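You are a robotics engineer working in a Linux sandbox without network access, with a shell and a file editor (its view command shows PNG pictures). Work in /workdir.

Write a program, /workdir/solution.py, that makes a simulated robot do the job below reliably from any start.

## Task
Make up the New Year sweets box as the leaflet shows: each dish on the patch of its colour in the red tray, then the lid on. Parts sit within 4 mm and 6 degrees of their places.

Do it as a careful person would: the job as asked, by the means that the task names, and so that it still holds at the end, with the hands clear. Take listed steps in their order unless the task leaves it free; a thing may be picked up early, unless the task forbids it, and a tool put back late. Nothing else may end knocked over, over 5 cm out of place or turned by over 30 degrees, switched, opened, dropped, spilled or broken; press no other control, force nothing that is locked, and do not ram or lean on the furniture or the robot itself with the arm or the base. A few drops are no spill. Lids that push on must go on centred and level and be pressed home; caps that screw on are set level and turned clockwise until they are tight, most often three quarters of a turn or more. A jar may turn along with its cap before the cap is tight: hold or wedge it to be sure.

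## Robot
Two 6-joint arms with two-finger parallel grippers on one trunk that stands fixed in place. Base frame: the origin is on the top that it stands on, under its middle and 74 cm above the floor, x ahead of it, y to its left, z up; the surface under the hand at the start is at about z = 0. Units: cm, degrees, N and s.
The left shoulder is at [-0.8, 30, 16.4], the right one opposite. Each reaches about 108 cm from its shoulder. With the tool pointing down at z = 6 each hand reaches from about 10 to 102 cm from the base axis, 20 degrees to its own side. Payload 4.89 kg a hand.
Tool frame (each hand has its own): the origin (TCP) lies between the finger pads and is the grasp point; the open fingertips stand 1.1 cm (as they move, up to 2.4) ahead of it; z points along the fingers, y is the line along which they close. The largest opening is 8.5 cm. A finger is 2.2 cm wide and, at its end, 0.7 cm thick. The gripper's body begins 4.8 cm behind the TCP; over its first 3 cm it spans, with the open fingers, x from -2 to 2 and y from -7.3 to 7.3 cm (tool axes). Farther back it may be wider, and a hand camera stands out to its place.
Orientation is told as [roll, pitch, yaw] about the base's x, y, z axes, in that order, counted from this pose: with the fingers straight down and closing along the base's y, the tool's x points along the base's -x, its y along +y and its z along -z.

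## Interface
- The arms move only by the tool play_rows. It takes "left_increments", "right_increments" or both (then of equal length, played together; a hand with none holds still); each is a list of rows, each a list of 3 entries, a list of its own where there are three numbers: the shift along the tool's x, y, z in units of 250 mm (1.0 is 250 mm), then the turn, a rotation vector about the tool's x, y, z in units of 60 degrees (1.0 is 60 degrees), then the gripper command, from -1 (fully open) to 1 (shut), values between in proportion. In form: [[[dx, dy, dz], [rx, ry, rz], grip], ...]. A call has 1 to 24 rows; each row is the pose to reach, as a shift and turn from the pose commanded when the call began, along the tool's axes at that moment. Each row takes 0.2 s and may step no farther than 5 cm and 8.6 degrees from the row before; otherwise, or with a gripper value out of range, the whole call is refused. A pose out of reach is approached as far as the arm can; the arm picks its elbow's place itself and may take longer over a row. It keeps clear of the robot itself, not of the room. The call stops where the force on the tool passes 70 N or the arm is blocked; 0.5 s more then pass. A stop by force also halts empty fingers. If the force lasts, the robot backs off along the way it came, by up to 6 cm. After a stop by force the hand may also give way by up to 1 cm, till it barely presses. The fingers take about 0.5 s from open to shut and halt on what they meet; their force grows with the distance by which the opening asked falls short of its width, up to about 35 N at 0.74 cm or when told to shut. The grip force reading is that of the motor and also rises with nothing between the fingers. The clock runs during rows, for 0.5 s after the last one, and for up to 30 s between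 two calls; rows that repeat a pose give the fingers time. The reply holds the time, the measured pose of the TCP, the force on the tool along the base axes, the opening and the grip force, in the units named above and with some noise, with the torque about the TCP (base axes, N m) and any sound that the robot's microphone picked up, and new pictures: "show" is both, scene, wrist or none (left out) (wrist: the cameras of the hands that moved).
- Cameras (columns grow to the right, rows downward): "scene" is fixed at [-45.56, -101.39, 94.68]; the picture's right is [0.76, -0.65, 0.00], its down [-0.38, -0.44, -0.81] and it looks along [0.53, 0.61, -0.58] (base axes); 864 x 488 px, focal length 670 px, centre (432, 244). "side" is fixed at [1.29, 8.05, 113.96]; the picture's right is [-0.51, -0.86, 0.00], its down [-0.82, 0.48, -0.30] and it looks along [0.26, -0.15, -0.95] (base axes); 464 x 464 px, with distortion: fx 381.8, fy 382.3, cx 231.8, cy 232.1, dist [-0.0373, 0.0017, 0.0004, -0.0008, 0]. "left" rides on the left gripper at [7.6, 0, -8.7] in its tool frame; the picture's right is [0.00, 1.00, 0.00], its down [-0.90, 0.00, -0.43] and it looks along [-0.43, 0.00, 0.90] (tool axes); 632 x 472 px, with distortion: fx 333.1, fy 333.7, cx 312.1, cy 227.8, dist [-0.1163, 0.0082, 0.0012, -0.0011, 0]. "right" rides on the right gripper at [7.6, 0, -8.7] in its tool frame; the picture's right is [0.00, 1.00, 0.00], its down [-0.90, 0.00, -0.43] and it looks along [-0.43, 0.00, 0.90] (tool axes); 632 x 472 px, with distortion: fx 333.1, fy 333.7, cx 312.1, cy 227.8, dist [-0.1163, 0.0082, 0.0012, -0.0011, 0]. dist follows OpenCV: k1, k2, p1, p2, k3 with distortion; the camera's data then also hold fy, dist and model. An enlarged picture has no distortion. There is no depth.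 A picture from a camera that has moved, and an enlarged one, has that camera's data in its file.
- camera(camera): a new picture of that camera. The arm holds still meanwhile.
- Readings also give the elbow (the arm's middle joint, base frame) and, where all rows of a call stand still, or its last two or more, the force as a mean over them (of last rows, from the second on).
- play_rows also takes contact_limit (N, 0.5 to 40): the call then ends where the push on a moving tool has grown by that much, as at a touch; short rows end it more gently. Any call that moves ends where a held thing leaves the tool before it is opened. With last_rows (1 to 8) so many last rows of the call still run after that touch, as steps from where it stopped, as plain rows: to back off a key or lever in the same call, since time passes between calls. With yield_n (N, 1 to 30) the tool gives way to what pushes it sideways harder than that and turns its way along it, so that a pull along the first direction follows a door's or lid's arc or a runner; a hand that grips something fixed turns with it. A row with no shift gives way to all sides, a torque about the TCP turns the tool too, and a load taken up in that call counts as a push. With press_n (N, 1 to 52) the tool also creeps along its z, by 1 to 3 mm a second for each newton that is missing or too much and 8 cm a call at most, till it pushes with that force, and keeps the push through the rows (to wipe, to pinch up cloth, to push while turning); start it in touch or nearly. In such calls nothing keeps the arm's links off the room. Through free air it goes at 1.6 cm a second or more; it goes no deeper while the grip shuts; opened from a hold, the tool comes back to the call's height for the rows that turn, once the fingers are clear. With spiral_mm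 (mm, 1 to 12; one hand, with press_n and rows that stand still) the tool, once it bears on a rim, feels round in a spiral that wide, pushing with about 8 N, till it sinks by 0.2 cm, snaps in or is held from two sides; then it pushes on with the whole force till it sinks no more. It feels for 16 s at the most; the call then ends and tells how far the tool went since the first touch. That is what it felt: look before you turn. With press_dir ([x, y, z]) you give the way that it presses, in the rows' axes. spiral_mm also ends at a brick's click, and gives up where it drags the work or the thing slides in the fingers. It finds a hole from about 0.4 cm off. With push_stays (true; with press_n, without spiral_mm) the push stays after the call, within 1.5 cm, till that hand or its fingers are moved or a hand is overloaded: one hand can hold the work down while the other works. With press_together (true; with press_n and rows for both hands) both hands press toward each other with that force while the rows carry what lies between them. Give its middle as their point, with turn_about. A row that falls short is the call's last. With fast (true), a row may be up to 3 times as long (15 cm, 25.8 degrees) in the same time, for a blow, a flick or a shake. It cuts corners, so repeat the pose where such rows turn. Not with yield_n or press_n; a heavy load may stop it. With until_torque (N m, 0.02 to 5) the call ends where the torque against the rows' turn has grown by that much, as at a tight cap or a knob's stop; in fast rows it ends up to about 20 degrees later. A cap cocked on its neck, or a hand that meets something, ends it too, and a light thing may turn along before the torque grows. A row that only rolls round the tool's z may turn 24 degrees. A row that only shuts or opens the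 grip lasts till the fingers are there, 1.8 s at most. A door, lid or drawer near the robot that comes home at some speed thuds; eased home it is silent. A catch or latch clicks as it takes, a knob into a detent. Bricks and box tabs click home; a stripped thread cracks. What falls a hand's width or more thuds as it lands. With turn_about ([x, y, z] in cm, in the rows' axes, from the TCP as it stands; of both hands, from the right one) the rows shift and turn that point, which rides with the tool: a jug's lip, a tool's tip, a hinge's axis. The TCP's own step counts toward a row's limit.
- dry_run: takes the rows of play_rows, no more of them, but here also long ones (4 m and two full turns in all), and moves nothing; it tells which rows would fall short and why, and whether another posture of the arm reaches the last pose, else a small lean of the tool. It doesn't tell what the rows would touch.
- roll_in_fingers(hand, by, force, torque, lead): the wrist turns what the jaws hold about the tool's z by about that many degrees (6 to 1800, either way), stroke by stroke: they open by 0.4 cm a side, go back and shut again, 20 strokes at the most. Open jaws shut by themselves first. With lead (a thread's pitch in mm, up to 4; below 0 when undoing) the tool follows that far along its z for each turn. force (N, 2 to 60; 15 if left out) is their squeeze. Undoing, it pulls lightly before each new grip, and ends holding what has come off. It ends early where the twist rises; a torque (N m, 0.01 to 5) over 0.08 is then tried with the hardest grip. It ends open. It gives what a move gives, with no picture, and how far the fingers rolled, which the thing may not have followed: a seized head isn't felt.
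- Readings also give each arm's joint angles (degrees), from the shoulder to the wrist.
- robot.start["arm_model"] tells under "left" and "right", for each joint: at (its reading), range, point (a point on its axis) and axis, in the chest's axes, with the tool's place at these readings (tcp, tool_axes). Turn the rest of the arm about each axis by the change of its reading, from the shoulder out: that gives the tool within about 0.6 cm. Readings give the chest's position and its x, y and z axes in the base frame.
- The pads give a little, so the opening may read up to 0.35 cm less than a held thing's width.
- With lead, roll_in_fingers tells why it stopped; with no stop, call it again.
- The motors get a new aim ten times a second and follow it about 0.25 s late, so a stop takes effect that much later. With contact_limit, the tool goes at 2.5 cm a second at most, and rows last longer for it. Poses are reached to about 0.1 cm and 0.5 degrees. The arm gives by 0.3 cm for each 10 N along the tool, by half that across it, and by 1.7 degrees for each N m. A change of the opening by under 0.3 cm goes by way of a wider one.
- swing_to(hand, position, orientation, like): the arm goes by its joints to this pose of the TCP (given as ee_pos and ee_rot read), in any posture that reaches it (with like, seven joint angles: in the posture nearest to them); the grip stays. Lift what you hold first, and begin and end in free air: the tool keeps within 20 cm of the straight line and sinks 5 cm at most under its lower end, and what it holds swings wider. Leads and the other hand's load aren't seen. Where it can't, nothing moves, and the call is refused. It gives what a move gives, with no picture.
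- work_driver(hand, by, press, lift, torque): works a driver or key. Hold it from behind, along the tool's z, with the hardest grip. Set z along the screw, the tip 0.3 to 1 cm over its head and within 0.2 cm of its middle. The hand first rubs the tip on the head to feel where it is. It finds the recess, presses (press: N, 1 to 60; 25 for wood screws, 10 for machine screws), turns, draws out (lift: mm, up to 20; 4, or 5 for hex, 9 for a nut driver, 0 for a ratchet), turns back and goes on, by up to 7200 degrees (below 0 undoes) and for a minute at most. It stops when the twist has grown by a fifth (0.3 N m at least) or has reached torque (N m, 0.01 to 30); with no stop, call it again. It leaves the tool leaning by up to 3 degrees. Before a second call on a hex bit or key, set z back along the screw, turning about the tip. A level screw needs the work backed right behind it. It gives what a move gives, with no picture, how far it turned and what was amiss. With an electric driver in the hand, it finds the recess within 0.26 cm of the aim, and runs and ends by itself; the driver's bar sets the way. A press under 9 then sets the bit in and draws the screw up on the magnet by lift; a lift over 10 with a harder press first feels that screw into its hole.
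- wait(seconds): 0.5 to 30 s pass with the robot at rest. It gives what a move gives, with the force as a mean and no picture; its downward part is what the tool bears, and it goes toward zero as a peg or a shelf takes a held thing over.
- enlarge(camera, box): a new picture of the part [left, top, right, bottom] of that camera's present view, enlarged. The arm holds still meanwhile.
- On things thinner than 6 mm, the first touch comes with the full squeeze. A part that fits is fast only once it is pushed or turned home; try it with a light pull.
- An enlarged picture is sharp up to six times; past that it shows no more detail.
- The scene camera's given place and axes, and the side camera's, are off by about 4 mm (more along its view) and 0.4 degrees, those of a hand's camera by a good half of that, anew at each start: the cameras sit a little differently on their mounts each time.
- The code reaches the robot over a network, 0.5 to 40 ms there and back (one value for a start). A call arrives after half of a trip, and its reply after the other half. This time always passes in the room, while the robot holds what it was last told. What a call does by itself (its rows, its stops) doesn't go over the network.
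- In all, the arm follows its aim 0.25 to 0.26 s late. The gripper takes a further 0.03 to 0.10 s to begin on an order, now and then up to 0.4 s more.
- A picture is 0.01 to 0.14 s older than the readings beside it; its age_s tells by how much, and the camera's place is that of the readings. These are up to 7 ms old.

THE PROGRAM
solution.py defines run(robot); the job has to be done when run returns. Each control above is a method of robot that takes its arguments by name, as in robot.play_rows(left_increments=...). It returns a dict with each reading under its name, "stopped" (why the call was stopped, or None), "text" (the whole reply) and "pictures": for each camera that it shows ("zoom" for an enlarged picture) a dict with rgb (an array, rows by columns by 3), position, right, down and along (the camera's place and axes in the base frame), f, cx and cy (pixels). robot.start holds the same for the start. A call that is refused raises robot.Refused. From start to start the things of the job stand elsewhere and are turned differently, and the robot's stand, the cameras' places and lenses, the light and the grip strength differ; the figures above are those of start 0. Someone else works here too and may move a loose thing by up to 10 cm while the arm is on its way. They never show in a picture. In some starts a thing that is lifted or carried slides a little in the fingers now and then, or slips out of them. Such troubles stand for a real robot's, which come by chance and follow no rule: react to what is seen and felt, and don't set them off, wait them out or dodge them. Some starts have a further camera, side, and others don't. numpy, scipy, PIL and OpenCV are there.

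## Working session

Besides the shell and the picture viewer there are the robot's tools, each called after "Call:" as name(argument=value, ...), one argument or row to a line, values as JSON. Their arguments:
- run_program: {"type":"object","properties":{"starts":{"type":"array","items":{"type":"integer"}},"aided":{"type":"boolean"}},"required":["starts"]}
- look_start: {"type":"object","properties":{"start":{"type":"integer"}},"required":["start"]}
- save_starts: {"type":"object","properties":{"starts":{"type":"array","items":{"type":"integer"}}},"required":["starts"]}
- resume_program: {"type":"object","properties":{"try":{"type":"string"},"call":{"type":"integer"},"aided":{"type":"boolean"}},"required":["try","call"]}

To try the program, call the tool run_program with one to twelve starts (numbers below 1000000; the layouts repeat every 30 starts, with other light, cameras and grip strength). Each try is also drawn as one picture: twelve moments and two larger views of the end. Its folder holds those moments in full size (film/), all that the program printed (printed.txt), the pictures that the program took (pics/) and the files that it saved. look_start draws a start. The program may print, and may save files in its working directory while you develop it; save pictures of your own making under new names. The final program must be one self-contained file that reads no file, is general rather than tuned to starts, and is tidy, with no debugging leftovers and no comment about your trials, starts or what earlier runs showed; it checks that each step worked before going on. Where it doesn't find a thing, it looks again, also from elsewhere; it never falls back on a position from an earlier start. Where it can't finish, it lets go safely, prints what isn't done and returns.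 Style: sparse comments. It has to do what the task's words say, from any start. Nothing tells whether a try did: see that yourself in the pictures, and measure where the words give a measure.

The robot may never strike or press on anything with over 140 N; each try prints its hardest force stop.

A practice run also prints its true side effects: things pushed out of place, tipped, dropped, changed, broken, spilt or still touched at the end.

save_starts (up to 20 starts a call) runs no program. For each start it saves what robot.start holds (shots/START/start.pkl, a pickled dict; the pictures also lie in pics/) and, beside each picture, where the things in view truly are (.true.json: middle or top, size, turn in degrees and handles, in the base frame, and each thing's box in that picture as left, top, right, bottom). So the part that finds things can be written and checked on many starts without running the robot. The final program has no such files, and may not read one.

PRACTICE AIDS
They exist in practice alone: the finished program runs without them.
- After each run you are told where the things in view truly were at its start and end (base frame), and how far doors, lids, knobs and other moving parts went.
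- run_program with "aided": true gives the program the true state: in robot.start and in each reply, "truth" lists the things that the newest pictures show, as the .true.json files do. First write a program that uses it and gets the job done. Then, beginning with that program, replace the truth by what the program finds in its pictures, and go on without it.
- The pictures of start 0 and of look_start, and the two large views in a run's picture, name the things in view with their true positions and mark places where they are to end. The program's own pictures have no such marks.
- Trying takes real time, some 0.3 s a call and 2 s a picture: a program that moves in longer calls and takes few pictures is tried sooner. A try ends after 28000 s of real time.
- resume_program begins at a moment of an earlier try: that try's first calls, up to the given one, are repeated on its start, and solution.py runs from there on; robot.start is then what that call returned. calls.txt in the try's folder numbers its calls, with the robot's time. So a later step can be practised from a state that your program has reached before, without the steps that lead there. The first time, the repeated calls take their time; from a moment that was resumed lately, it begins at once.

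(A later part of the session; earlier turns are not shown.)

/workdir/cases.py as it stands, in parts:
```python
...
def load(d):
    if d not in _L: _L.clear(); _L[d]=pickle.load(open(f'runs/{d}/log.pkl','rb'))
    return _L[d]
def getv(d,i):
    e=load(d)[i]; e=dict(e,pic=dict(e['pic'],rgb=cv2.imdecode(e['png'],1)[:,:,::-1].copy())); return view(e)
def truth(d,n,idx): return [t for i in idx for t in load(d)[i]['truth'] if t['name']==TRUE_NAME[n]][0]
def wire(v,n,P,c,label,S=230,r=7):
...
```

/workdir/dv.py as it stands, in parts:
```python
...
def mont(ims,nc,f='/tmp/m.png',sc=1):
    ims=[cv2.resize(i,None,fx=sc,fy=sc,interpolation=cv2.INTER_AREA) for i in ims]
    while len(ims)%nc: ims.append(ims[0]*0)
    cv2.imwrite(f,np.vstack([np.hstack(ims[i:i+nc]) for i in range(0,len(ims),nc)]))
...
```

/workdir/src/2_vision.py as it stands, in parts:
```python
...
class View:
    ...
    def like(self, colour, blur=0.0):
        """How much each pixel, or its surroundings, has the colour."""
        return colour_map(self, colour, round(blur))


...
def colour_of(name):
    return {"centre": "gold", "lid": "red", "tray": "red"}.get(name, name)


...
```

Call:
run_program(
  starts=[55,56,57,58,59,36,43,44],
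)

```text
start 55: the program ran to its end; ended at 554 s after 296 calls; force stops 0; side effects: none; picture: runs/025_start55/film.png
truly, at the start (base frame, cm): pink petal dish middle [14.6, -9.1, 1.9], turned 110.0 degrees; yellow petal dish middle [23.0, 47.0, 1.9], turned -8.0 degrees; green petal dish middle [38.0, 22.4, 1.9], turned 172.0 degrees; blue petal dish middle [11.5, -27.9, 1.9], turned 12.0 degrees; purple petal dish middle [22.8, 30.7, 1.9], turned -58.0 degrees; round centre dish middle [54.4, 34.2, 1.9], turned 117.0 degrees; gift tray lid middle [40.1, -25.8, 3.6], turned -90.0 degrees; leaflet middle [62.4, 2.0, 13.3], turned -90.0 degrees; round gift tray middle [32.0, 2.0, 1.1], turned -90.0 degrees
truly, at the end (base frame, cm): pink petal dish middle [37.9, 2.0, 2.5], turned 1.0 degrees; yellow petal dish middle [33.8, 7.6, 2.5], turned 71.0 degrees; green petal dish middle [27.2, 5.4, 2.5], turned 144.0 degrees; blue petal dish middle [27.3, -1.5, 2.5], turned -144.0 degrees; purple petal dish middle [33.7, -3.5, 2.5], turned -72.0 degrees; round centre dish middle [32.0, 2.0, 2.5], turned 117.0 degrees; gift tray lid middle [32.0, 2.0, 4.2], turned -90.0 degrees
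the top of the yellow part was not felt
the yellow part lies otherwise than it had been seen
The sweets box is made up.

start 56: the program ran to its end; ended at 533 s after 296 calls; force stops 0; side effects: none; picture: runs/025_start56/film.png
truly, at the start (base frame, cm): pink petal dish middle [31.7, -23.3, 1.9], turned 133.0 degrees; yellow petal dish middle [9.0, 25.0, 1.9], turned -24.0 degrees; green petal dish middle [34.2, 26.5, 1.9], turned 76.0 degrees; blue petal dish middle [22.1, -37.1, 1.9], turned 22.0 degrees; purple petal dish middle [20.0, 19.6, 1.9], turned 19.0 degrees; round centre dish middle [34.0, 15.3, 1.9], turned 172.0 degrees; gift tray lid middle [40.7, -43.0, 3.6], turned 167.0 degrees; leaflet middle [56.6, -4.3, 13.3], turned -88.0 degrees
truly, at the end (base frame, cm): pink petal dish middle [32.9, -3.0, 2.5], turned 0.0 degrees; yellow petal dish middle [28.8, 2.6, 2.5], turned 72.0 degrees; green petal dish middle [22.4, 0.4, 2.5], turned 144.0 degrees; blue petal dish middle [22.3, -6.5, 2.5], turned -144.0 degrees; purple petal dish middle [28.8, -8.5, 2.5], turned -73.0 degrees; round centre dish middle [27.0, -3.0, 2.5], turned 171.0 degrees; gift tray lid middle [27.1, -3.0, 4.2], turned 167.0 degrees
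the purple part lies otherwise than it had been seen
The sweets box is made up.

start 57: the program ran to its end; ended at 565 s after 298 calls; force stops 0; side effects: none; picture: runs/025_start57/film.png
truly, at the start (base frame, cm): pink petal dish middle [13.6, -10.5, 1.9], turned -139.0 degrees; yellow petal dish middle [29.3, 45.4, 1.9], turned -10.0 degrees; green petal dish middle [40.2, 29.1, 1.9], turned -36.0 degrees; blue petal dish middle [20.4, -36.3, 1.9], turned -12.0 degrees; purple petal dish middle [20.4, 23.3, 1.9], turned 6.0 degrees; round centre dish middle [20.9, 34.0, 1.9], turned -114.0 degrees; gift tray lid middle [38.9, -31.6, 3.6], turned -72.0 degrees; leaflet middle [62.4, 2.0, 13.3], turned -90.0 degrees; round gift tray middle [32.0, 2.0, 1.1], turned -90.0 degrees
truly, at the end (base frame, cm): pink petal dish middle [37.9, 2.1, 2.5], turned 1.0 degrees; yellow petal dish middle [33.7, 7.6, 2.5], turned 73.0 degrees; green petal dish middle [27.2, 5.4, 2.5], turned 145.0 degrees; blue petal dish middle [27.3, -1.6, 2.5], turned -143.0 degrees; purple petal dish middle [33.9, -3.6, 2.5], turned -72.0 degrees; round centre dish middle [31.9, 2.0, 2.5], turned -115.0 degrees; gift tray lid middle [32.1, 2.0, 4.2], turned -73.0 degrees
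the top of the yellow part was not felt
the yellow part lies otherwise than it had been seen
The sweets box is made up.

start 58: the program ran to its end; ended at 509 s after 286 calls; force stops 0; side effects: none; picture: runs/025_start58/film.png
truly, at the start (base frame, cm): pink petal dish middle [21.8, -15.2, 1.9], turned -90.0 degrees; yellow petal dish middle [9.8, 15.5, 1.9], turned -10.0 degrees; green petal dish middle [31.8, 20.6, 1.9], turned 42.0 degrees; blue petal dish middle [18.2, -27.4, 1.9], turned 147.0 degrees; purple petal dish middle [27.3, 37.1, 1.9], turned 53.0 degrees; round centre dish middle [49.0, 36.0, 1.9], turned -145.0 degrees; gift tray lid middle [40.5, -36.8, 3.6], turned 94.0 degrees; leaflet middle [56.8, 7.4, 13.3], turned -86.0 degrees
truly, at the end (base frame, cm): pink petal dish middle [37.9, 2.0, 2.5], turned 0.0 degrees; yellow petal dish middle [33.9, 7.6, 2.5], turned 72.0 degrees; green petal dish middle [27.3, 5.4, 2.5], turned 144.0 degrees; blue petal dish middle [27.3, -1.5, 2.5], turned -144.0 degrees; purple petal dish middle [33.8, -3.6, 2.5], turned -72.0 degrees; round centre dish middle [32.0, 2.0, 2.5], turned -146.0 degrees; gift tray lid middle [32.1, 1.9, 4.2], turned 94.0 degrees
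The sweets box is made up.

start 59: the program ran to its end; ended at 544 s after 305 calls; force stops 0; side effects: none; picture: runs/025_start59/film.png
truly, at the start (base frame, cm): pink petal dish middle [6.6, -15.0, 1.9], turned 112.0 degrees; yellow petal dish middle [23.6, 42.8, 1.9], turned 62.0 degrees; green petal dish middle [35.0, 27.5, 1.9], turned -166.0 degrees; blue petal dish middle [18.3, -29.4, 1.9], turned -160.0 degrees; purple petal dish middle [12.2, 17.7, 1.9], turned 95.0 degrees; round centre dish middle [36.7, 40.1, 1.9], turned -126.0 degrees; gift tray lid middle [49.5, -27.9, 3.6], turned 173.0 degrees; leaflet middle [54.6, 8.0, 13.3], turned -93.0 degrees; round gift tray middle [32.0, 2.0, 1.1], turned -90.0 degrees
truly, at the end (base frame, cm): pink petal dish middle [37.8, 1.9, 2.5], turned 0.0 degrees; yellow petal dish middle [33.9, 7.6, 2.5], turned 71.0 degrees; green petal dish middle [27.3, 5.5, 2.5], turned 143.0 degrees; blue petal dish middle [27.3, -1.4, 2.5], turned -145.0 degrees; purple petal dish middle [33.7, -3.6, 2.5], turned -72.0 degrees; round centre dish middle [32.0, 2.0, 2.5], turned -126.0 degrees; gift tray lid middle [32.1, 1.9, 4.2], turned 173.0 degrees
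the pink part has slipped from the fingers
The sweets box is made up.

start 36: the program ran to its end; ended at 531 s after 288 calls; force stops 0; side effects: none; picture: runs/025_start36/film.png
truly, at the start (base frame, cm): pink petal dish middle [11.2, 1.8, 1.9], turned -37.0 degrees; yellow petal dish middle [23.7, 49.1, 1.9], turned -156.0 degrees; green petal dish middle [36.2, 29.6, 1.9], turned -160.0 degrees; blue petal dish middle [24.0, -24.6, 1.9], turned 178.0 degrees; purple petal dish middle [18.0, 29.5, 1.9], turned -4.0 degrees; round centre dish middle [39.3, 54.5, 1.9], turned 47.0 degrees; gift tray lid middle [44.4, -18.5, 3.6], turned -86.0 degrees; leaflet middle [57.3, 18.1, 13.3], turned -87.0 degrees; round gift tray middle [32.0, 12.0, 1.1], turned -90.0 degrees
truly, at the end (base frame, cm): pink petal dish middle [37.9, 12.0, 2.5], turned 0.0 degrees; yellow petal dish middle [33.8, 17.5, 2.5], turned 72.0 degrees; green petal dish middle [27.3, 15.5, 2.5], turned 144.0 degrees; blue petal dish middle [27.3, 8.5, 2.5], turned -144.0 degrees; purple petal dish middle [33.8, 6.5, 2.5], turned -72.0 degrees; round centre dish middle [32.0, 12.0, 2.5], turned 46.0 degrees; gift tray lid middle [32.1, 12.0, 4.2], turned -86.0 degrees
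The sweets box is made up.

start 43: the program ran to its end; ended at 532 s after 292 calls; force stops 0; side effects: none; picture: runs/025_start43/film.png
truly, at the start (base frame, cm): pink petal dish middle [19.4, -15.2, 1.9], turned 112.0 degrees; yellow petal dish middle [19.9, 35.7, 1.9], turned 3.0 degrees; green petal dish middle [47.6, 37.2, 1.9], turned -44.0 degrees; blue petal dish middle [22.2, -33.6, 1.9], turned -110.0 degrees; purple petal dish middle [9.2, 14.3, 1.9], turned 21.0 degrees; round centre dish middle [45.1, 22.9, 1.9], turned 179.0 degrees; gift tray lid middle [40.9, -22.7, 3.6], turned -84.0 degrees; leaflet middle [62.4, 2.0, 13.3], turned -90.0 degrees; round gift tray middle [32.0, 2.0, 1.1], turned -90.0 degrees
truly, at the end (base frame, cm): pink petal dish middle [37.8, 1.9, 2.5], turned 0.0 degrees; yellow petal dish middle [33.9, 7.6, 2.5], turned 72.0 degrees; green petal dish middle [27.3, 5.5, 2.5], turned 143.0 degrees; blue petal dish middle [27.2, -1.4, 2.5], turned -144.0 degrees; purple petal dish middle [33.8, -3.6, 2.5], turned -72.0 degrees; round centre dish middle [32.0, 2.0, 2.5], turned 178.0 degrees; gift tray lid middle [32.0, 1.9, 4.2], turned -84.0 degrees
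The sweets box is made up.

start 44: the program ran to its end; ended at 486 s after 284 calls; force stops 0; side effects: none; picture: runs/025_start44/film.png
truly, at the start (base frame, cm): pink petal dish middle [19.0, -13.0, 1.9], turned -40.0 degrees; yellow petal dish middle [30.5, 37.2, 1.9], turned -22.0 degrees; green petal dish middle [42.8, 23.4, 1.9], turned -70.0 degrees; blue petal dish middle [20.6, -30.6, 1.9], turned 80.0 degrees; purple petal dish middle [7.7, 21.5, 1.9], turned 153.0 degrees; round centre dish middle [41.4, 38.9, 1.9], turned -28.0 degrees; gift tray lid middle [42.5, -19.0, 3.6], turned -90.0 degrees; leaflet middle [62.4, 7.0, 13.3], turned -90.0 degrees
truly, at the end (base frame, cm): pink petal dish middle [37.9, 7.0, 2.5], turned 0.0 degrees; yellow petal dish middle [33.9, 12.6, 2.5], turned 71.0 degrees; green petal dish middle [27.3, 10.5, 2.5], turned 143.0 degrees; blue petal dish middle [27.2, 3.6, 2.5], turned -144.0 degrees; purple petal dish middle [33.9, 1.4, 2.5], turned -72.0 degrees; round centre dish middle [32.1, 7.1, 2.5], turned -27.0 degrees; gift tray lid middle [32.1, 7.0, 4.2], turned -90.0 degrees
The sweets box is made up.
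```

```bash
cd /workdir && ls runs/025_start55 runs/025_start55/pics | head -30 && ls runs/025_start55/pics | wc -l && sed -n 60,130p runs/025_start55/calls.txt | cut -c1-220
```

```text
runs/025_start55:
calls.txt
film
film.png
pics
printed.txt
solution.py

runs/025_start55/pics:
000_left.json
000_left.png
000_right.json
000_right.png
000_scene.json
000_scene.png
000_side.json
000_side.png
008_left.json
008_left.png
012_left.json
012_left.png
015_left.json
015_left.png
019_left.json
019_left.png
025_right.json
025_right.png
029_right.json
029_right.png
032_right.json
142
60 126.9 s play_rows
61 126.9 s camera
62 130.2 s play_rows
63 130.2 s camera
64 133.2 s play_rows
65 135.1 s play_rows
66 136.6 s play_rows
67 137.7 s play_rows
68 137.7 s camera
69 138.9 s dry_run
70 140.1 s play_rows
71 143.2 s play_rows
72 143.2 s camera
73 145.0 s play_rows
74 146.1 s play_rows
75 148.2 s play_rows
76 148.2 s camera
77 149.9 s play_rows
78 151.0 s play_rows
79 153.3 s play_rows
80 155.4 s play_rows
81 156.9 s play_rows
82 158.1 s play_rows
83 158.1 s camera
84 163.9 s play_rows
85 164.0 s dry_run
86 168.6 s play_rows
87 173.1 s play_rows
88 173.2 s dry_run
89 177.3 s play_rows
90 177.3 s camera
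91 179.7 s play_rows
92 181.2 s play_rows
93 182.3 s play_rows
94 183.5 s play_rows
95 186.3 s dry_run
96 187.4 s play_rows
97 187.4 s camera
98 191.8 s dry_run
99 193.7 s play_rows
100 193.7 s camera
101 196.6 s play_rows
102 198.1 s play_rows
103 201.0 s play_rows
104 202.2 s play_rows
105 203.3 s play_rows
106 203.3 s camera
107 206.4 s play_rows
108 206.5 s dry_run
109 209.6 s play_rows
110 210.8 s play_rows
111 210.8 s camera
112 222.0 s play_rows
113 222.0 s camera
114 233.8 s play_rows
115 235.5 s play_rows
116 237.3 s play_rows
117 238.4 s play_rows
118 238.5 s camera
119 244.9 s dry_run
120 246.0 s play_rows
121 250.1 s play_rows
122 254.3 s play_rows
123 258.4 s play_rows
124 260.1 s play_rows
125 260.1 s camera
126 261.9 s play_rows
127 263.0 s play_rows
128 265.2 s play_rows
129 265.2 s camera
130 266.9 s play_rows
```

View /workdir/runs/025_start55/film.png

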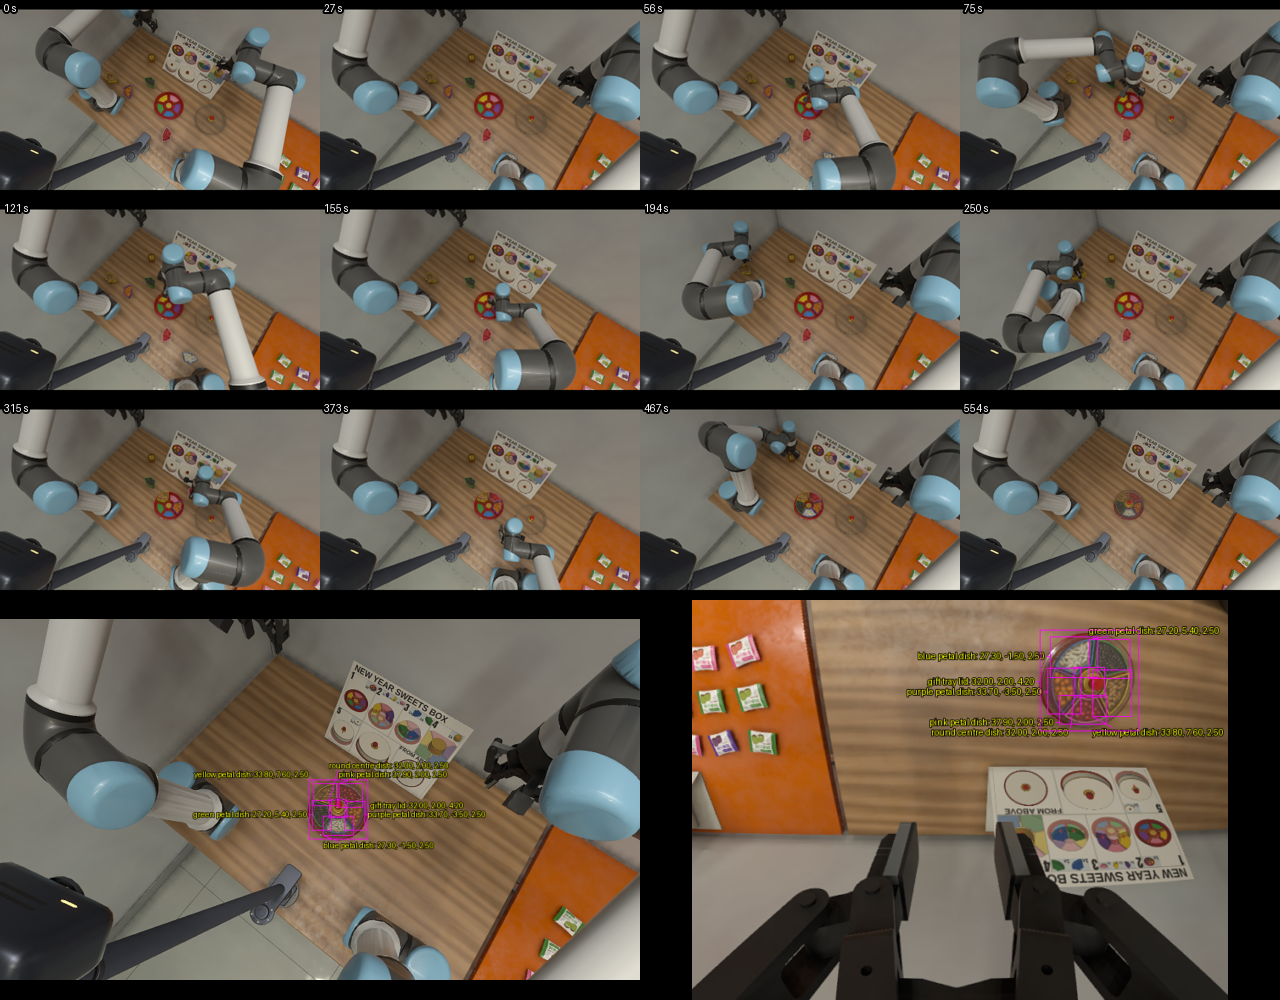

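```bash
cd /workdir && python3 -c "
import cv2,glob,numpy as np
ims=[]
for s,r in ((55,(88,135)),):
    for f in sorted(glob.glob(f'runs/025_start{s}/pics/*.png')):
        k=int(f.split('/')[-1][:3])
        if r[0]<=k<=r[1]:
            im=cv2.imread(f); cv2.putText(im,str(k),(5,25),0,0.9,(255,255,255),2); ims.append(im)
ims=ims[:9]
while len(ims)%3: ims.append(0*ims[0])
m=np.vstack([np.hstack(ims[i:i+3]) for i in range(0,len(ims),3)])
cv2.imwrite('/tmp/m.png',m)
"
```

```text
(no output)
```

View /tmp/m.png

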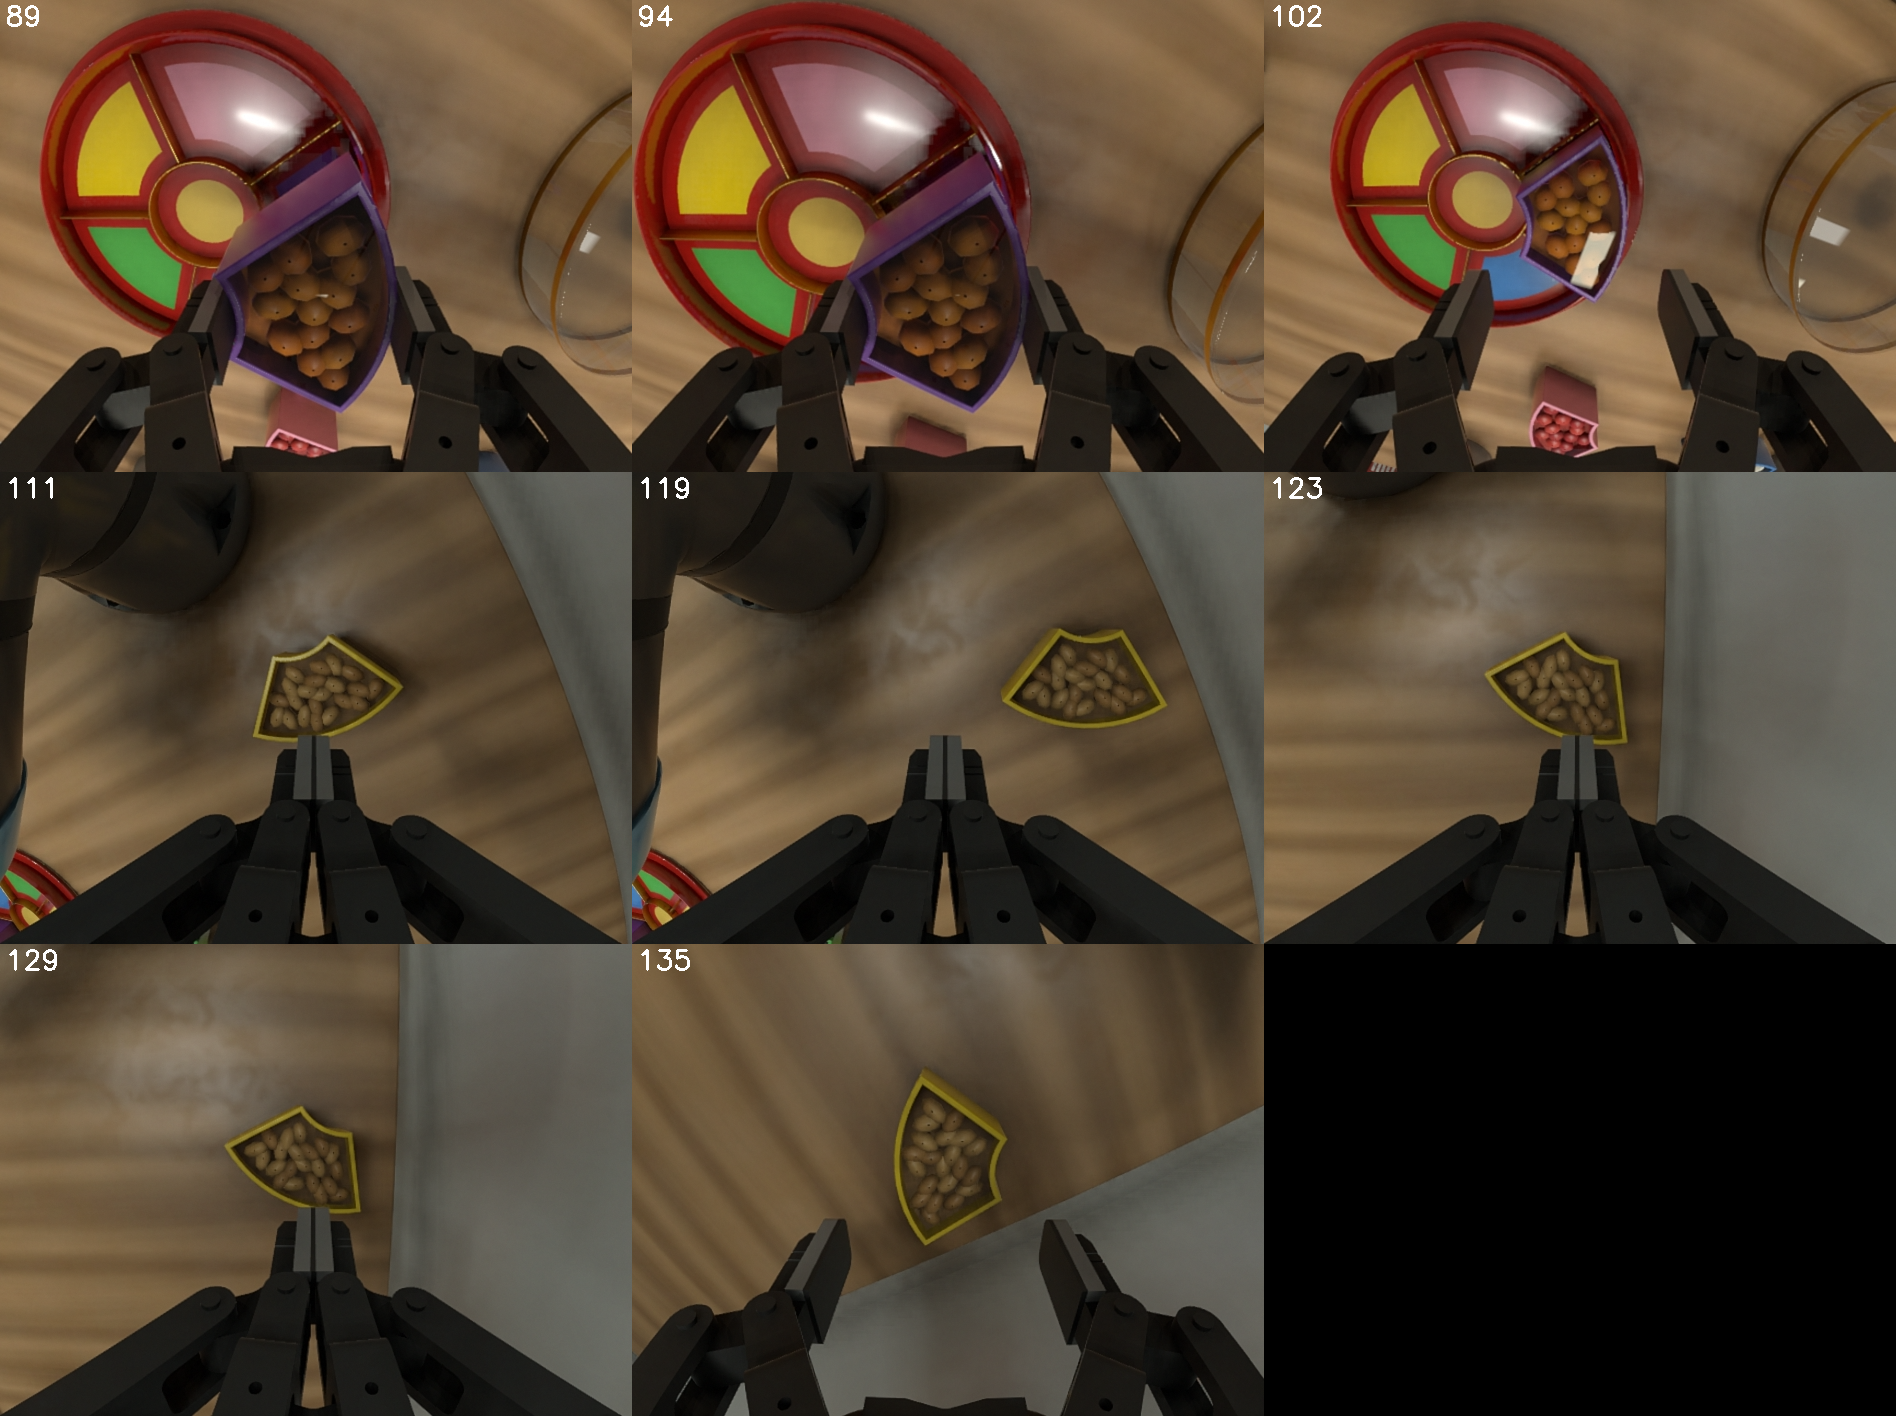

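```bash
cd /workdir && cat cases.py && cat t27.py && cat dv.py && cat vz.py && cat src/drops.py src/modes.py src/resume.py src/probe.py && cat sq.py && ls *.py
```

```text
from vz import *
CASES=[('024_start19','pink',range(49,60)),('024_start19','pink',range(115,123)),('024_start20','purple',range(22,31)),('024_start20','purple',range(32,41)),
('024_start21','centre',range(54,65)),('024_start21','centre',range(119,130)),('024_start21','centre',range(141,151)),('024_start22','centre',range(52,63)),
('024_start24','purple',range(18,27)),('024_start24','purple',range(28,37)),('024_start23','lid',(62,63,65,69,87)),('024_start23','lid',(91,92,93,94)),('024_start23','lid',(105,106,107,108)),
('023_start13','centre',(74,75,76,77)),('023_start6','yellow',range(34,50)),('023_start16','green',range(54,70))]
_L={}
def load(d):
    if d not in _L: _L.clear(); _L[d]=pickle.load(open(f'runs/{d}/log.pkl','rb'))
    return _L[d]
def getv(d,i):
    e=load(d)[i]; e=dict(e,pic=dict(e['pic'],rgb=cv2.imdecode(e['png'],1)[:,:,::-1].copy())); return view(e)
def truth(d,n,idx): return [t for i in idx for t in load(d)[i]['truth'] if t['name']==TRUE_NAME[n]][0]
def wire(v,n,P,c,label,S=230,r=7):
    r=12 if n=='lid' else r
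    im=bgr(v); p=v.project(np.array([c]))[0]; h=r*v.scale(np.array(c)); k=S/(2*h)
    A=np.array([[k,0,S/2-k*p[0]],[0,k,S/2-k*p[1]]]); im=cv2.warpAffine(np.clip(im*1.35,0,255).astype(np.uint8),A,(S,S),flags=cv2.INTER_CUBIC)
    if P is not None:
      for z,col in ((0,(255,0,0)),(4.2 if n=='lid' else 3.8,(255,255,255))):
        for q in v.project(apply(P,outline(n,z,0.6)[0])):
            q=A@np.r_[q,1]; cv2.circle(im,(int(q[0]*8),int(q[1]*8)),9,col,-1,cv2.LINE_AA,3)
    return cv2.putText(im,label,(3,16),0,0.5,(255,255,255),1,cv2.LINE_AA)
from vz import *
import sys
ims=[]
def wire(v,n,P,c,label):
    im=bgr(v); p=v.project(np.array([c]))[0]; h=8*v.scale(np.array(c)); k=300/(2*h)
    A=np.array([[k,0,150-k*p[0]],[0,k,150-k*p[1]]]); im=cv2.warpAffine(np.clip(im*1.25,0,255).astype(np.uint8),A,(300,300),flags=cv2.INTER_CUBIC)
    if P is not None:
      for z,col in ((0,(255,0,0)),(3.8,(255,255,255))):
        for q in v.project(apply(P,outline(n,z,0.5)[0])):
            q=A@np.r_[q,1]; cv2.circle(im,(int(q[0]*8),int(q[1]*8)),10,col,-1,cv2.LINE_AA,3)
    return cv2.putText(im,label,(3,16),0,0.5,(255,255,255),1,cv2.LINE_AA)
if __name__=='__main__':
  for s,n,idx in ((13,'centre',(74,75,76,77)),(6,'yellow',(34,35,36,37)),(6,'yellow',range(42,58)),(16,'green',(54,55,56,57)),(16,'green',range(62,78)),(14,'purple',(19,20,21,22))):
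    L=log(f'023_start{s}'); V=[view(L[i]) for i in idx]
    t=[t for i in idx for t in L[i]['truth'] if t['name'].startswith({'centre':'round centre'}.get(n,n))][0]
    t0=time.time(); a,b,P=find_fallen(n,V)
    print(s,n,'%.1f %.1f'%(a,b),(P@[0,0,1.9,1])[:3]-t['centre'],'tilt %.0f/%s'%(tilt_of(P),t['tilt']),P[:3,2],'%.0fs'%(time.time()-t0))
    V=sorted(V,key=lambda v:-cover_scores(n,v,P[None],0.1)[0])[:4]
    ims+=[wire(v,n,P,t['centre'],f'{s}') for v in V]
  mont(ims,4)
import pickle,glob,cv2,numpy as np
def log(d):
    L=pickle.load(open(glob.glob(f'runs/{d}*/log.pkl')[0],'rb'))
    for e in L: e['pic']['rgb']=cv2.imdecode(e['png'],1)[:,:,::-1].copy()
    return L
def mont(ims,nc,f='/tmp/m.png',sc=1):
    ims=[cv2.resize(i,None,fx=sc,fy=sc,interpolation=cv2.INTER_AREA) for i in ims]
    while len(ims)%nc: ims.append(ims[0]*0)
    cv2.imwrite(f,np.vstack([np.hstack(ims[i:i+nc]) for i in range(0,len(ims),nc)]))
def show(L,idx,nc=4,f='/tmp/m.png',sc=0.75):
    mont([cv2.putText(L[i]['pic']['rgb'][:,:,::-1].copy(),str(i),(5,25),0,0.9,(255,255,255),2) for i in idx],nc,f,sc)
from dv import *
import time
exec(open('src/1_common.py').read())
_s=open('src/stub_vision.py').read(); exec(_s[:_s.index('class View')])
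exec(compile(open('src/2_vision.py').read(),'src/2_vision.py','exec'))
exec(compile(open('src/3_motion.py').read(),'src/3_motion.py','exec'))
np.set_printoptions(precision=2,suppress=True,linewidth=200)
def view(e,mount=None): return View(e['arm'],e['pic'],e['pose'],e['gap'],e['mount'] if mount is None else mount)
def bgr(v): return np.clip(v.rgb[:,:,::-1],0,255).astype(np.uint8).copy()
LOGS=['013_start0','013_start8','013_start6','013_start19','013_start1','013_start26']
def anytrue(L,name):
    for e in L:
        T,_=true_pose(name,e['truth'])
        if T is not None: return T
def mounts(L):
    T=anytrue(L,'tray'); T=L[-1]['things']['tray'] if T is None else T
    V=[view(e,np.zeros(6)) for e in L if ('calibrate' in e['stack'] or 'survey' in e['stack']) and not e['done']]
    return fit_mounts([v for v in V if find('tray',v,{'tray':T})[0] is not None],T)[0]
def inview(v,T,z=3.8,r=3):
    p=v.project(apply(T,circle(r,z,12)[0])); return sample(v.clear,p[None])[0].mean()
def draw(im,v,n,P,col):
    for g in edges(n,apply(np.linalg.inv(P),v.eye)):
        for p in v.project(apply(P,g[0])): cv2.circle(im,(int(p[0]*8),int(p[1]*8)),9,col,-1,cv2.LINE_AA,3)
def panel(v,n,c,r,poses,label,like=None):
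    im=bgr(v); p=v.project(np.array([c]))[0]; h=r*v.scale(np.array(c)); k=360/(2*h)
    A=np.array([[k,0,180-k*p[0]],[0,k,180-k*p[1]]]); im=cv2.warpAffine(np.clip(im*1.25,0,255).astype(np.uint8),A,(360,360),flags=cv2.INTER_CUBIC)
    lk=cv2.warpAffine((v.like(like or colour_of(n))*255).astype(np.uint8),A,(360,360)); lk=cv2.cvtColor(lk,cv2.COLOR_GRAY2BGR)
    for P,col in poses:
        for g in edges(n,apply(np.linalg.inv(P),v.eye)):
            for q in v.project(apply(P,g[0])):
                q=A@np.r_[q,1]
                for x in (im,lk): cv2.circle(x,(int(q[0]*8),int(q[1]*8)),12,col,-1,cv2.LINE_AA,3)
    cv2.putText(im,label,(3,16),0,0.5,(255,255,255),1,cv2.LINE_AA)
    return np.hstack([im,lk])
_LC={}
def LM(d):
    if d not in _LC: L=log(d); _LC[d]=L,mounts(L)
    return _LC[d]

TRIES=30
_carry=Job.carry; _PLAN={}; _RNG=[None]
def _plan(robot):
    p=lambda s:np.r_[s['left_ee_pos'],s['right_ee_pos']]
    k=min(range(30),key=lambda k:np.abs(p(_pk.load(open(f'/workdir/shots/{k}/start.pkl','rb')))-p(robot.start)).sum())
    r=_RNG[0]=np.random.default_rng(k+_SEED); mode=_MODES.get(k,'pcl'); print('layout',k,mode)
    if 'p' in mode:
        for n in PETALS:
            c=r.integers(5)
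            _PLAN[n]=[[(LOW,r.uniform(0.7,2),0)],[(LOW,r.uniform(3.5,5),0)],[(CARRY,*r.uniform(-2.5,2.5,2))],[(CARRY,r.uniform(3.5,6),r.uniform(-4,4))],[(CARRY,r.uniform(0,3),r.choice([-1,1])*r.uniform(3,6))]][c]
    if 'c' in mode: _PLAN['centre']=[(CARRY,r.uniform(*x),0) for x in ((4,7),(8.8,10.5),(1,3))]
    if 'l' in mode: _PLAN['lid']=[(CARRY,r.uniform(*x),0) for x in ((14,18),(9,14),(3,9),(0.8,3))]
def _c(self,arm,name):
    if _RNG[0] is None: _plan(arm.robot)
    if not _PLAN.get(name): return _carry(self,arm,name)
    z,a,b=_PLAN[name].pop(0); S=self.seat(name,arm.load)
    if name in PETALS: P=at_height(S,z)@shift(a,b)
    else:
        d=(arm.load-S)[:3,3]*[1,1,0]; d/=np.linalg.norm(d); P=shift(*d*a)@at_height(S,z)
    if not self.go(arm,arm.tool_for(at_height(P,CARRY)),level=arm.tool_for(at_height(P,CARRY))[2,3]): return _carry(self,arm,name)
    arm.move(arm.tool_for(P)); print('INJECTED drop',name,'z',z,'off %.1f %.1f'%(a,b))
    arm.grip(width_of(name)+1.0); arm.move(shift(z=3.5)@arm.pose); arm.grip(0.0)
    raise Failed('drop')
Job.carry=_c
_SEED=0; _MODES={19:'p',20:'p',21:'cl',22:'cl',23:'l',24:'pl'}

def _resume(robot,folder,index):
    """job as it stood at that look of an earlier try"""
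    L=_pk.load(open(f'/workdir/runs/{folder}/log.pkl','rb')); e=L[index]
    st=_pk.load(open('/workdir/shots/%d/start.pkl'%(int(folder.split('start')[1].split('_')[0])%30),'rb'))
    robot=_Count(robot); robot.start={**st,**robot.start}
    j=Job(robot); _JOB[0]=j; j.things=dict(e['things']); j.done=set(e['done'])
    for a in j.arms:
        a.mount=[x for x in L if x['arm']==a.name][-1]['mount']; a.opening=a.gap
        if a.name==e['arm'] and e['holds']: a.holds,a.held_at,a.opening=e['holds'],e['held_at'],0.0
    return j,j.arms[e['arm']=='right']
def run(robot):
    try: probe(robot)
    finally: _pk.dump(_LOG,open('log.pkl','wb'))

def probe(robot):
    j,a=_resume(robot,'018_start22',23); n='purple'
    j.measure_hold(a)
    def rel(): d=np.linalg.inv(j.seat(n,a.load))@a.load; return np.r_[d[:3,3],yaw_of(d),tilt_of(d)]
    def at(x,y,z,yaw=0): return a.tool_for(j.seat(n,a.load)@shift(x,y,z)@turn('z',yaw))
    def down(x,y,yaw,F,Y):
        a.move(at(x,y,2.6,yaw)); j.measure_hold(a); a.settle(at(x,y,2.1,yaw),0.05); r0=rel()
        t=a.feel(at(x,y,0.0,yaw),3.0); print('aim',x,y,yaw,'from',r0,'to',rel(),t)
        for k in range(2):
            a.play([a.pose]*8,press_n=F,**({'yield_n':Y} if Y else {})); print('  pressed',F,Y,rel(),a.readings['time_s']); print(a.readings['text'][:300])
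            if rel()[2]<0.15: break
        j.measure_hold(a)
    def up(): a.move(shift(z=2.6-rel()[2])@a.pose)
    for F,Y in ((6,1),(8,0)):
      for x,y,yaw in ((0.15,0,0),(-0.35,0,0),(-0.1,0.25,0),(-0.1,0,2.5),(0.3,-0.15,0)):
        down(x,y,yaw,F,Y); up()
import sys,re
for d in sys.argv[1:]:
    print('==',d); out=[]; on=False; idx=''
    for l in open(f'runs/{d}/printed.txt'):
        l=l.rstrip()
        if 'INJECTED' in l: on=True; out.append('\n'+l[9:]+' |'); continue
        if not on: continue
        m=re.match(r'  \[(\d+)\].* (\S+) \[',l)
        if m: idx=m.group(1)+{'views_of':'o','views_round':'r','tour':'t','confirm':'c'}.get(m.group(2).split('/')[-1],''); rev='review/views' in l; continue
        if 'NOT SEEN' in l: out.append(idx+'-'); continue
        m=re.match(r'.*saw (\w+) .* m ([\d.]+) .*ERR \[(.*)\] yaw (\S+) tilt (\S+)/(\S+)',l)
        if m:
            e=sum(float(x)**2 for x in m.group(3).split())**.5
            if not rev: out.append(f'{idx}(m{m.group(2)} e{e:.1f} {float(m.group(5)):.0f}/{m.group(6)})')
            continue
        if 'saw' in l: out.append(idx+'(?)'); continue
        m=re.match(r'(pick|slide|stand_up|put_down|place|insert) ',l)
        if m:
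            out.append(m.group(1).upper())
            if m.group(1)=='insert': on=False
        elif l.startswith('the ') or l.startswith('no '): out.append('<'+' '.join(l.split()[3:7])+'>')
    s=' '.join(out); s=re.sub(r'(\d+[a-z]?-) (?:\d+[a-z]?- ){2,}(\d+[a-z]?-)',r'\1..\2',s)
    print('\n'.join(x[:1100] for x in s.split('\n')))
base.py
base2.py
cases.py
dv.py
e1.py
e2.py
e3.py
e4.py
e5.py
fake.py
kin.py
lay.py
lay2.py
m1.py
m2.py
m3.py
m4.py
m5.py
m6.py
mont.py
offline.py
offline2.py
solution.py
sq.py
stat1.py
t1.py
t10.py
t11.py
t12.py
t13.py
t14.py
t15.py
t16.py
t17.py
t18.py
t19.py
t2.py
t20.py
t21.py
t22.py
t23.py
t24.py
t25.py
t26.py
t27.py
t28.py
t29.py
t3.py
t4.py
t5.py
t6.py
t7.py
t8.py
t9.py
ut.py
vz.py
```

```bash
cd /workdir && export OMP_NUM_THREADS=1 OPENBLAS_NUM_THREADS=1 && cat > t30.py <<'E'
from cases import *
import glob
# list every distinct askew resting state in the logs, with the views of it
for d in sorted(glob.glob('runs/02[34]_*')):
    d=d[5:]; L=load(d); last={}; out=[]
    for i,e in enumerate(L):
        n=e['part']
        if not n or e['holds']: continue
        t=[t for t in e['truth'] or [] if t['name']==TRUE_NAME[n]]
        if not t: continue
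        t=t[0]
        if t['tilt']>3 or t['centre'][2]>(4.4 if n=='lid' else 2.7):
            if out and out[-1][0]==n and np.linalg.norm(np.subtract(out[-1][1]['centre'],t['centre']))<0.15 and abs(out[-1][1]['tilt']-t['tilt'])<1.5: out[-1][2].append(i)
            else: out.append([n,t,[i]])
    for n,t,idx in out:
        T=L[idx[0]]['things']['tray']
        print(d,n,np.round(np.array(t['centre'])-T[:3,3],1),'tilt',t['tilt'],len(idx),idx[0],idx[-1],'slanted',sum('views_round' in L[i]['stack'] for i in idx))
print(t)
E
python3 t30.py
```

```text
023_start13 yellow [3.2 5.2 3.5] tilt 18 5 29 33 slanted 0
023_start13 green [-4.3  5.2  4.8] tilt 34 6 61 66 slanted 0
023_start13 centre [0.  0.1 3.9] tilt 50 12 74 85 slanted 0
023_start14 purple [ 2.5 -5.6  3.5] tilt 25 13 20 32 slanted 0
023_start14 purple [ 2.8 -5.5  3.5] tilt 25 11 33 43 slanted 0
023_start15 purple [ 2.6 -7.8  4.1] tilt 0 4 20 23 slanted 0
023_start15 yellow [1.9 5.9 3.5] tilt 25 25 33 57 slanted 0
023_start16 yellow [0.2 3.9 3.4] tilt 1 4 29 32 slanted 0
023_start16 green [-12.2   8.5   2.9] tilt 90 72 54 125 slanted 0
023_start18 purple [ 2.1 -4.3  3.3] tilt 14 4 20 23 slanted 0
023_start18 pink [6.5 0.1 3.6] tilt 30 26 38 63 slanted 0
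023_start6 purple [  3.3 -10.3   3.2] tilt 39 4 20 23 slanted 0
023_start6 yellow [ 3.8 11.7  2.9] tilt 90 77 34 110 slanted 0
024_start19 purple [ 0.5 -3.   3.4] tilt 0 4 20 23 slanted 0
024_start19 yellow [1.4 5.8 3. ] tilt 7 4 31 34 slanted 0
024_start19 pink [15.3  1.6  2.9] tilt 90 74 49 122 slanted 11
024_start19 pink [15.7  0.7  2.9] tilt 90 122 123 244 slanted 48
024_start19 pink [15.9  0.4  2.9] tilt 90 21 245 265 slanted 8
024_start20 purple [ -2.  -16.9   2.9] tilt 90 131 22 152 slanted 10
024_start21 centre [3.  5.5 6.3] tilt 0 21 54 74 slanted 5
024_start21 centre [ 9.6 15.6  1.9] tilt 180 42 76 117 slanted 0
024_start21 centre [1.  2.2 6.3] tilt 180 22 119 140 slanted 6
024_start21 centre [ 0.1 -0.2  4.1] tilt 121 23 141 163 slanted 11
024_start22 centre [2.7 4.8 6.3] tilt 0 20 52 71 slanted 5
024_start22 centre [1.6 5.6 6.3] tilt 0 6 72 77 slanted 0
024_start22 centre [1.2 3.9 6.3] tilt 0 8 78 85 slanted 0
024_start22 centre [3.7 5.6 6.3] tilt 0 5 86 90 slanted 0
024_start22 centre [ 7.2 13.2  2.9] tilt 90 61 91 151 slanted 23
024_start23 lid [  5.7 -15.5   5.9] tilt 14 28 62 89 slanted 0
024_start23 lid [  4.9 -13.    6. ] tilt 15 13 91 103 slanted 0
024_start23 lid [ 1.9 -3.8  6.6] tilt 19 14 105 118 slanted 0
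024_start24 purple [  4.1 -12.1   2.9] tilt 90 10 18 27 slanted 5
024_start24 purple [-13.6   7.3   1.9] tilt 180 119 28 146 slanted 3
{'name': 'purple petal dish', 'centre': [18.4, 9.2, 1.9], 'size': [5.9, 9.9, 3.8], 'yaw': 104.0, 'tilt': 180, 'foot_top_z': [0.0, 3.8]}
```

```bash
cd /workdir && export OMP_NUM_THREADS=1 OPENBLAS_NUM_THREADS=1 && cat > t31.py <<'E'
from cases import *
import sys
ims=[]
for d,n,idx in [('024_start19','pink',range(49,60)),('024_start20','purple',range(22,31)),('024_start24','purple',range(18,27)),('024_start21','centre',range(54,65)),('024_start21','centre',range(141,151)),('024_start22','centre',range(92,104))]:
    t=truth(d,n,idx); L=load(d)
    idx=[i for i in idx if 'views_round' in L[i]['stack']]
    idx=(idx+idx)[:6] if idx else []
    r1=[];r2=[]
    for i in idx:
        v=getv(d,i); r1.append(wire(v,n,None,t['centre'],f'{d[4:]} {i}',S=160,r=6.5))
        v.rgb=np.repeat(v.like(colour_of(n))[...,None]*190,3,2); r2.append(wire(v,n,None,t['centre'],'',S=160,r=6.5))
    ims+=r1+r2
mont(ims,12)
E
python3 t31.py
```

```text
(no output)
```

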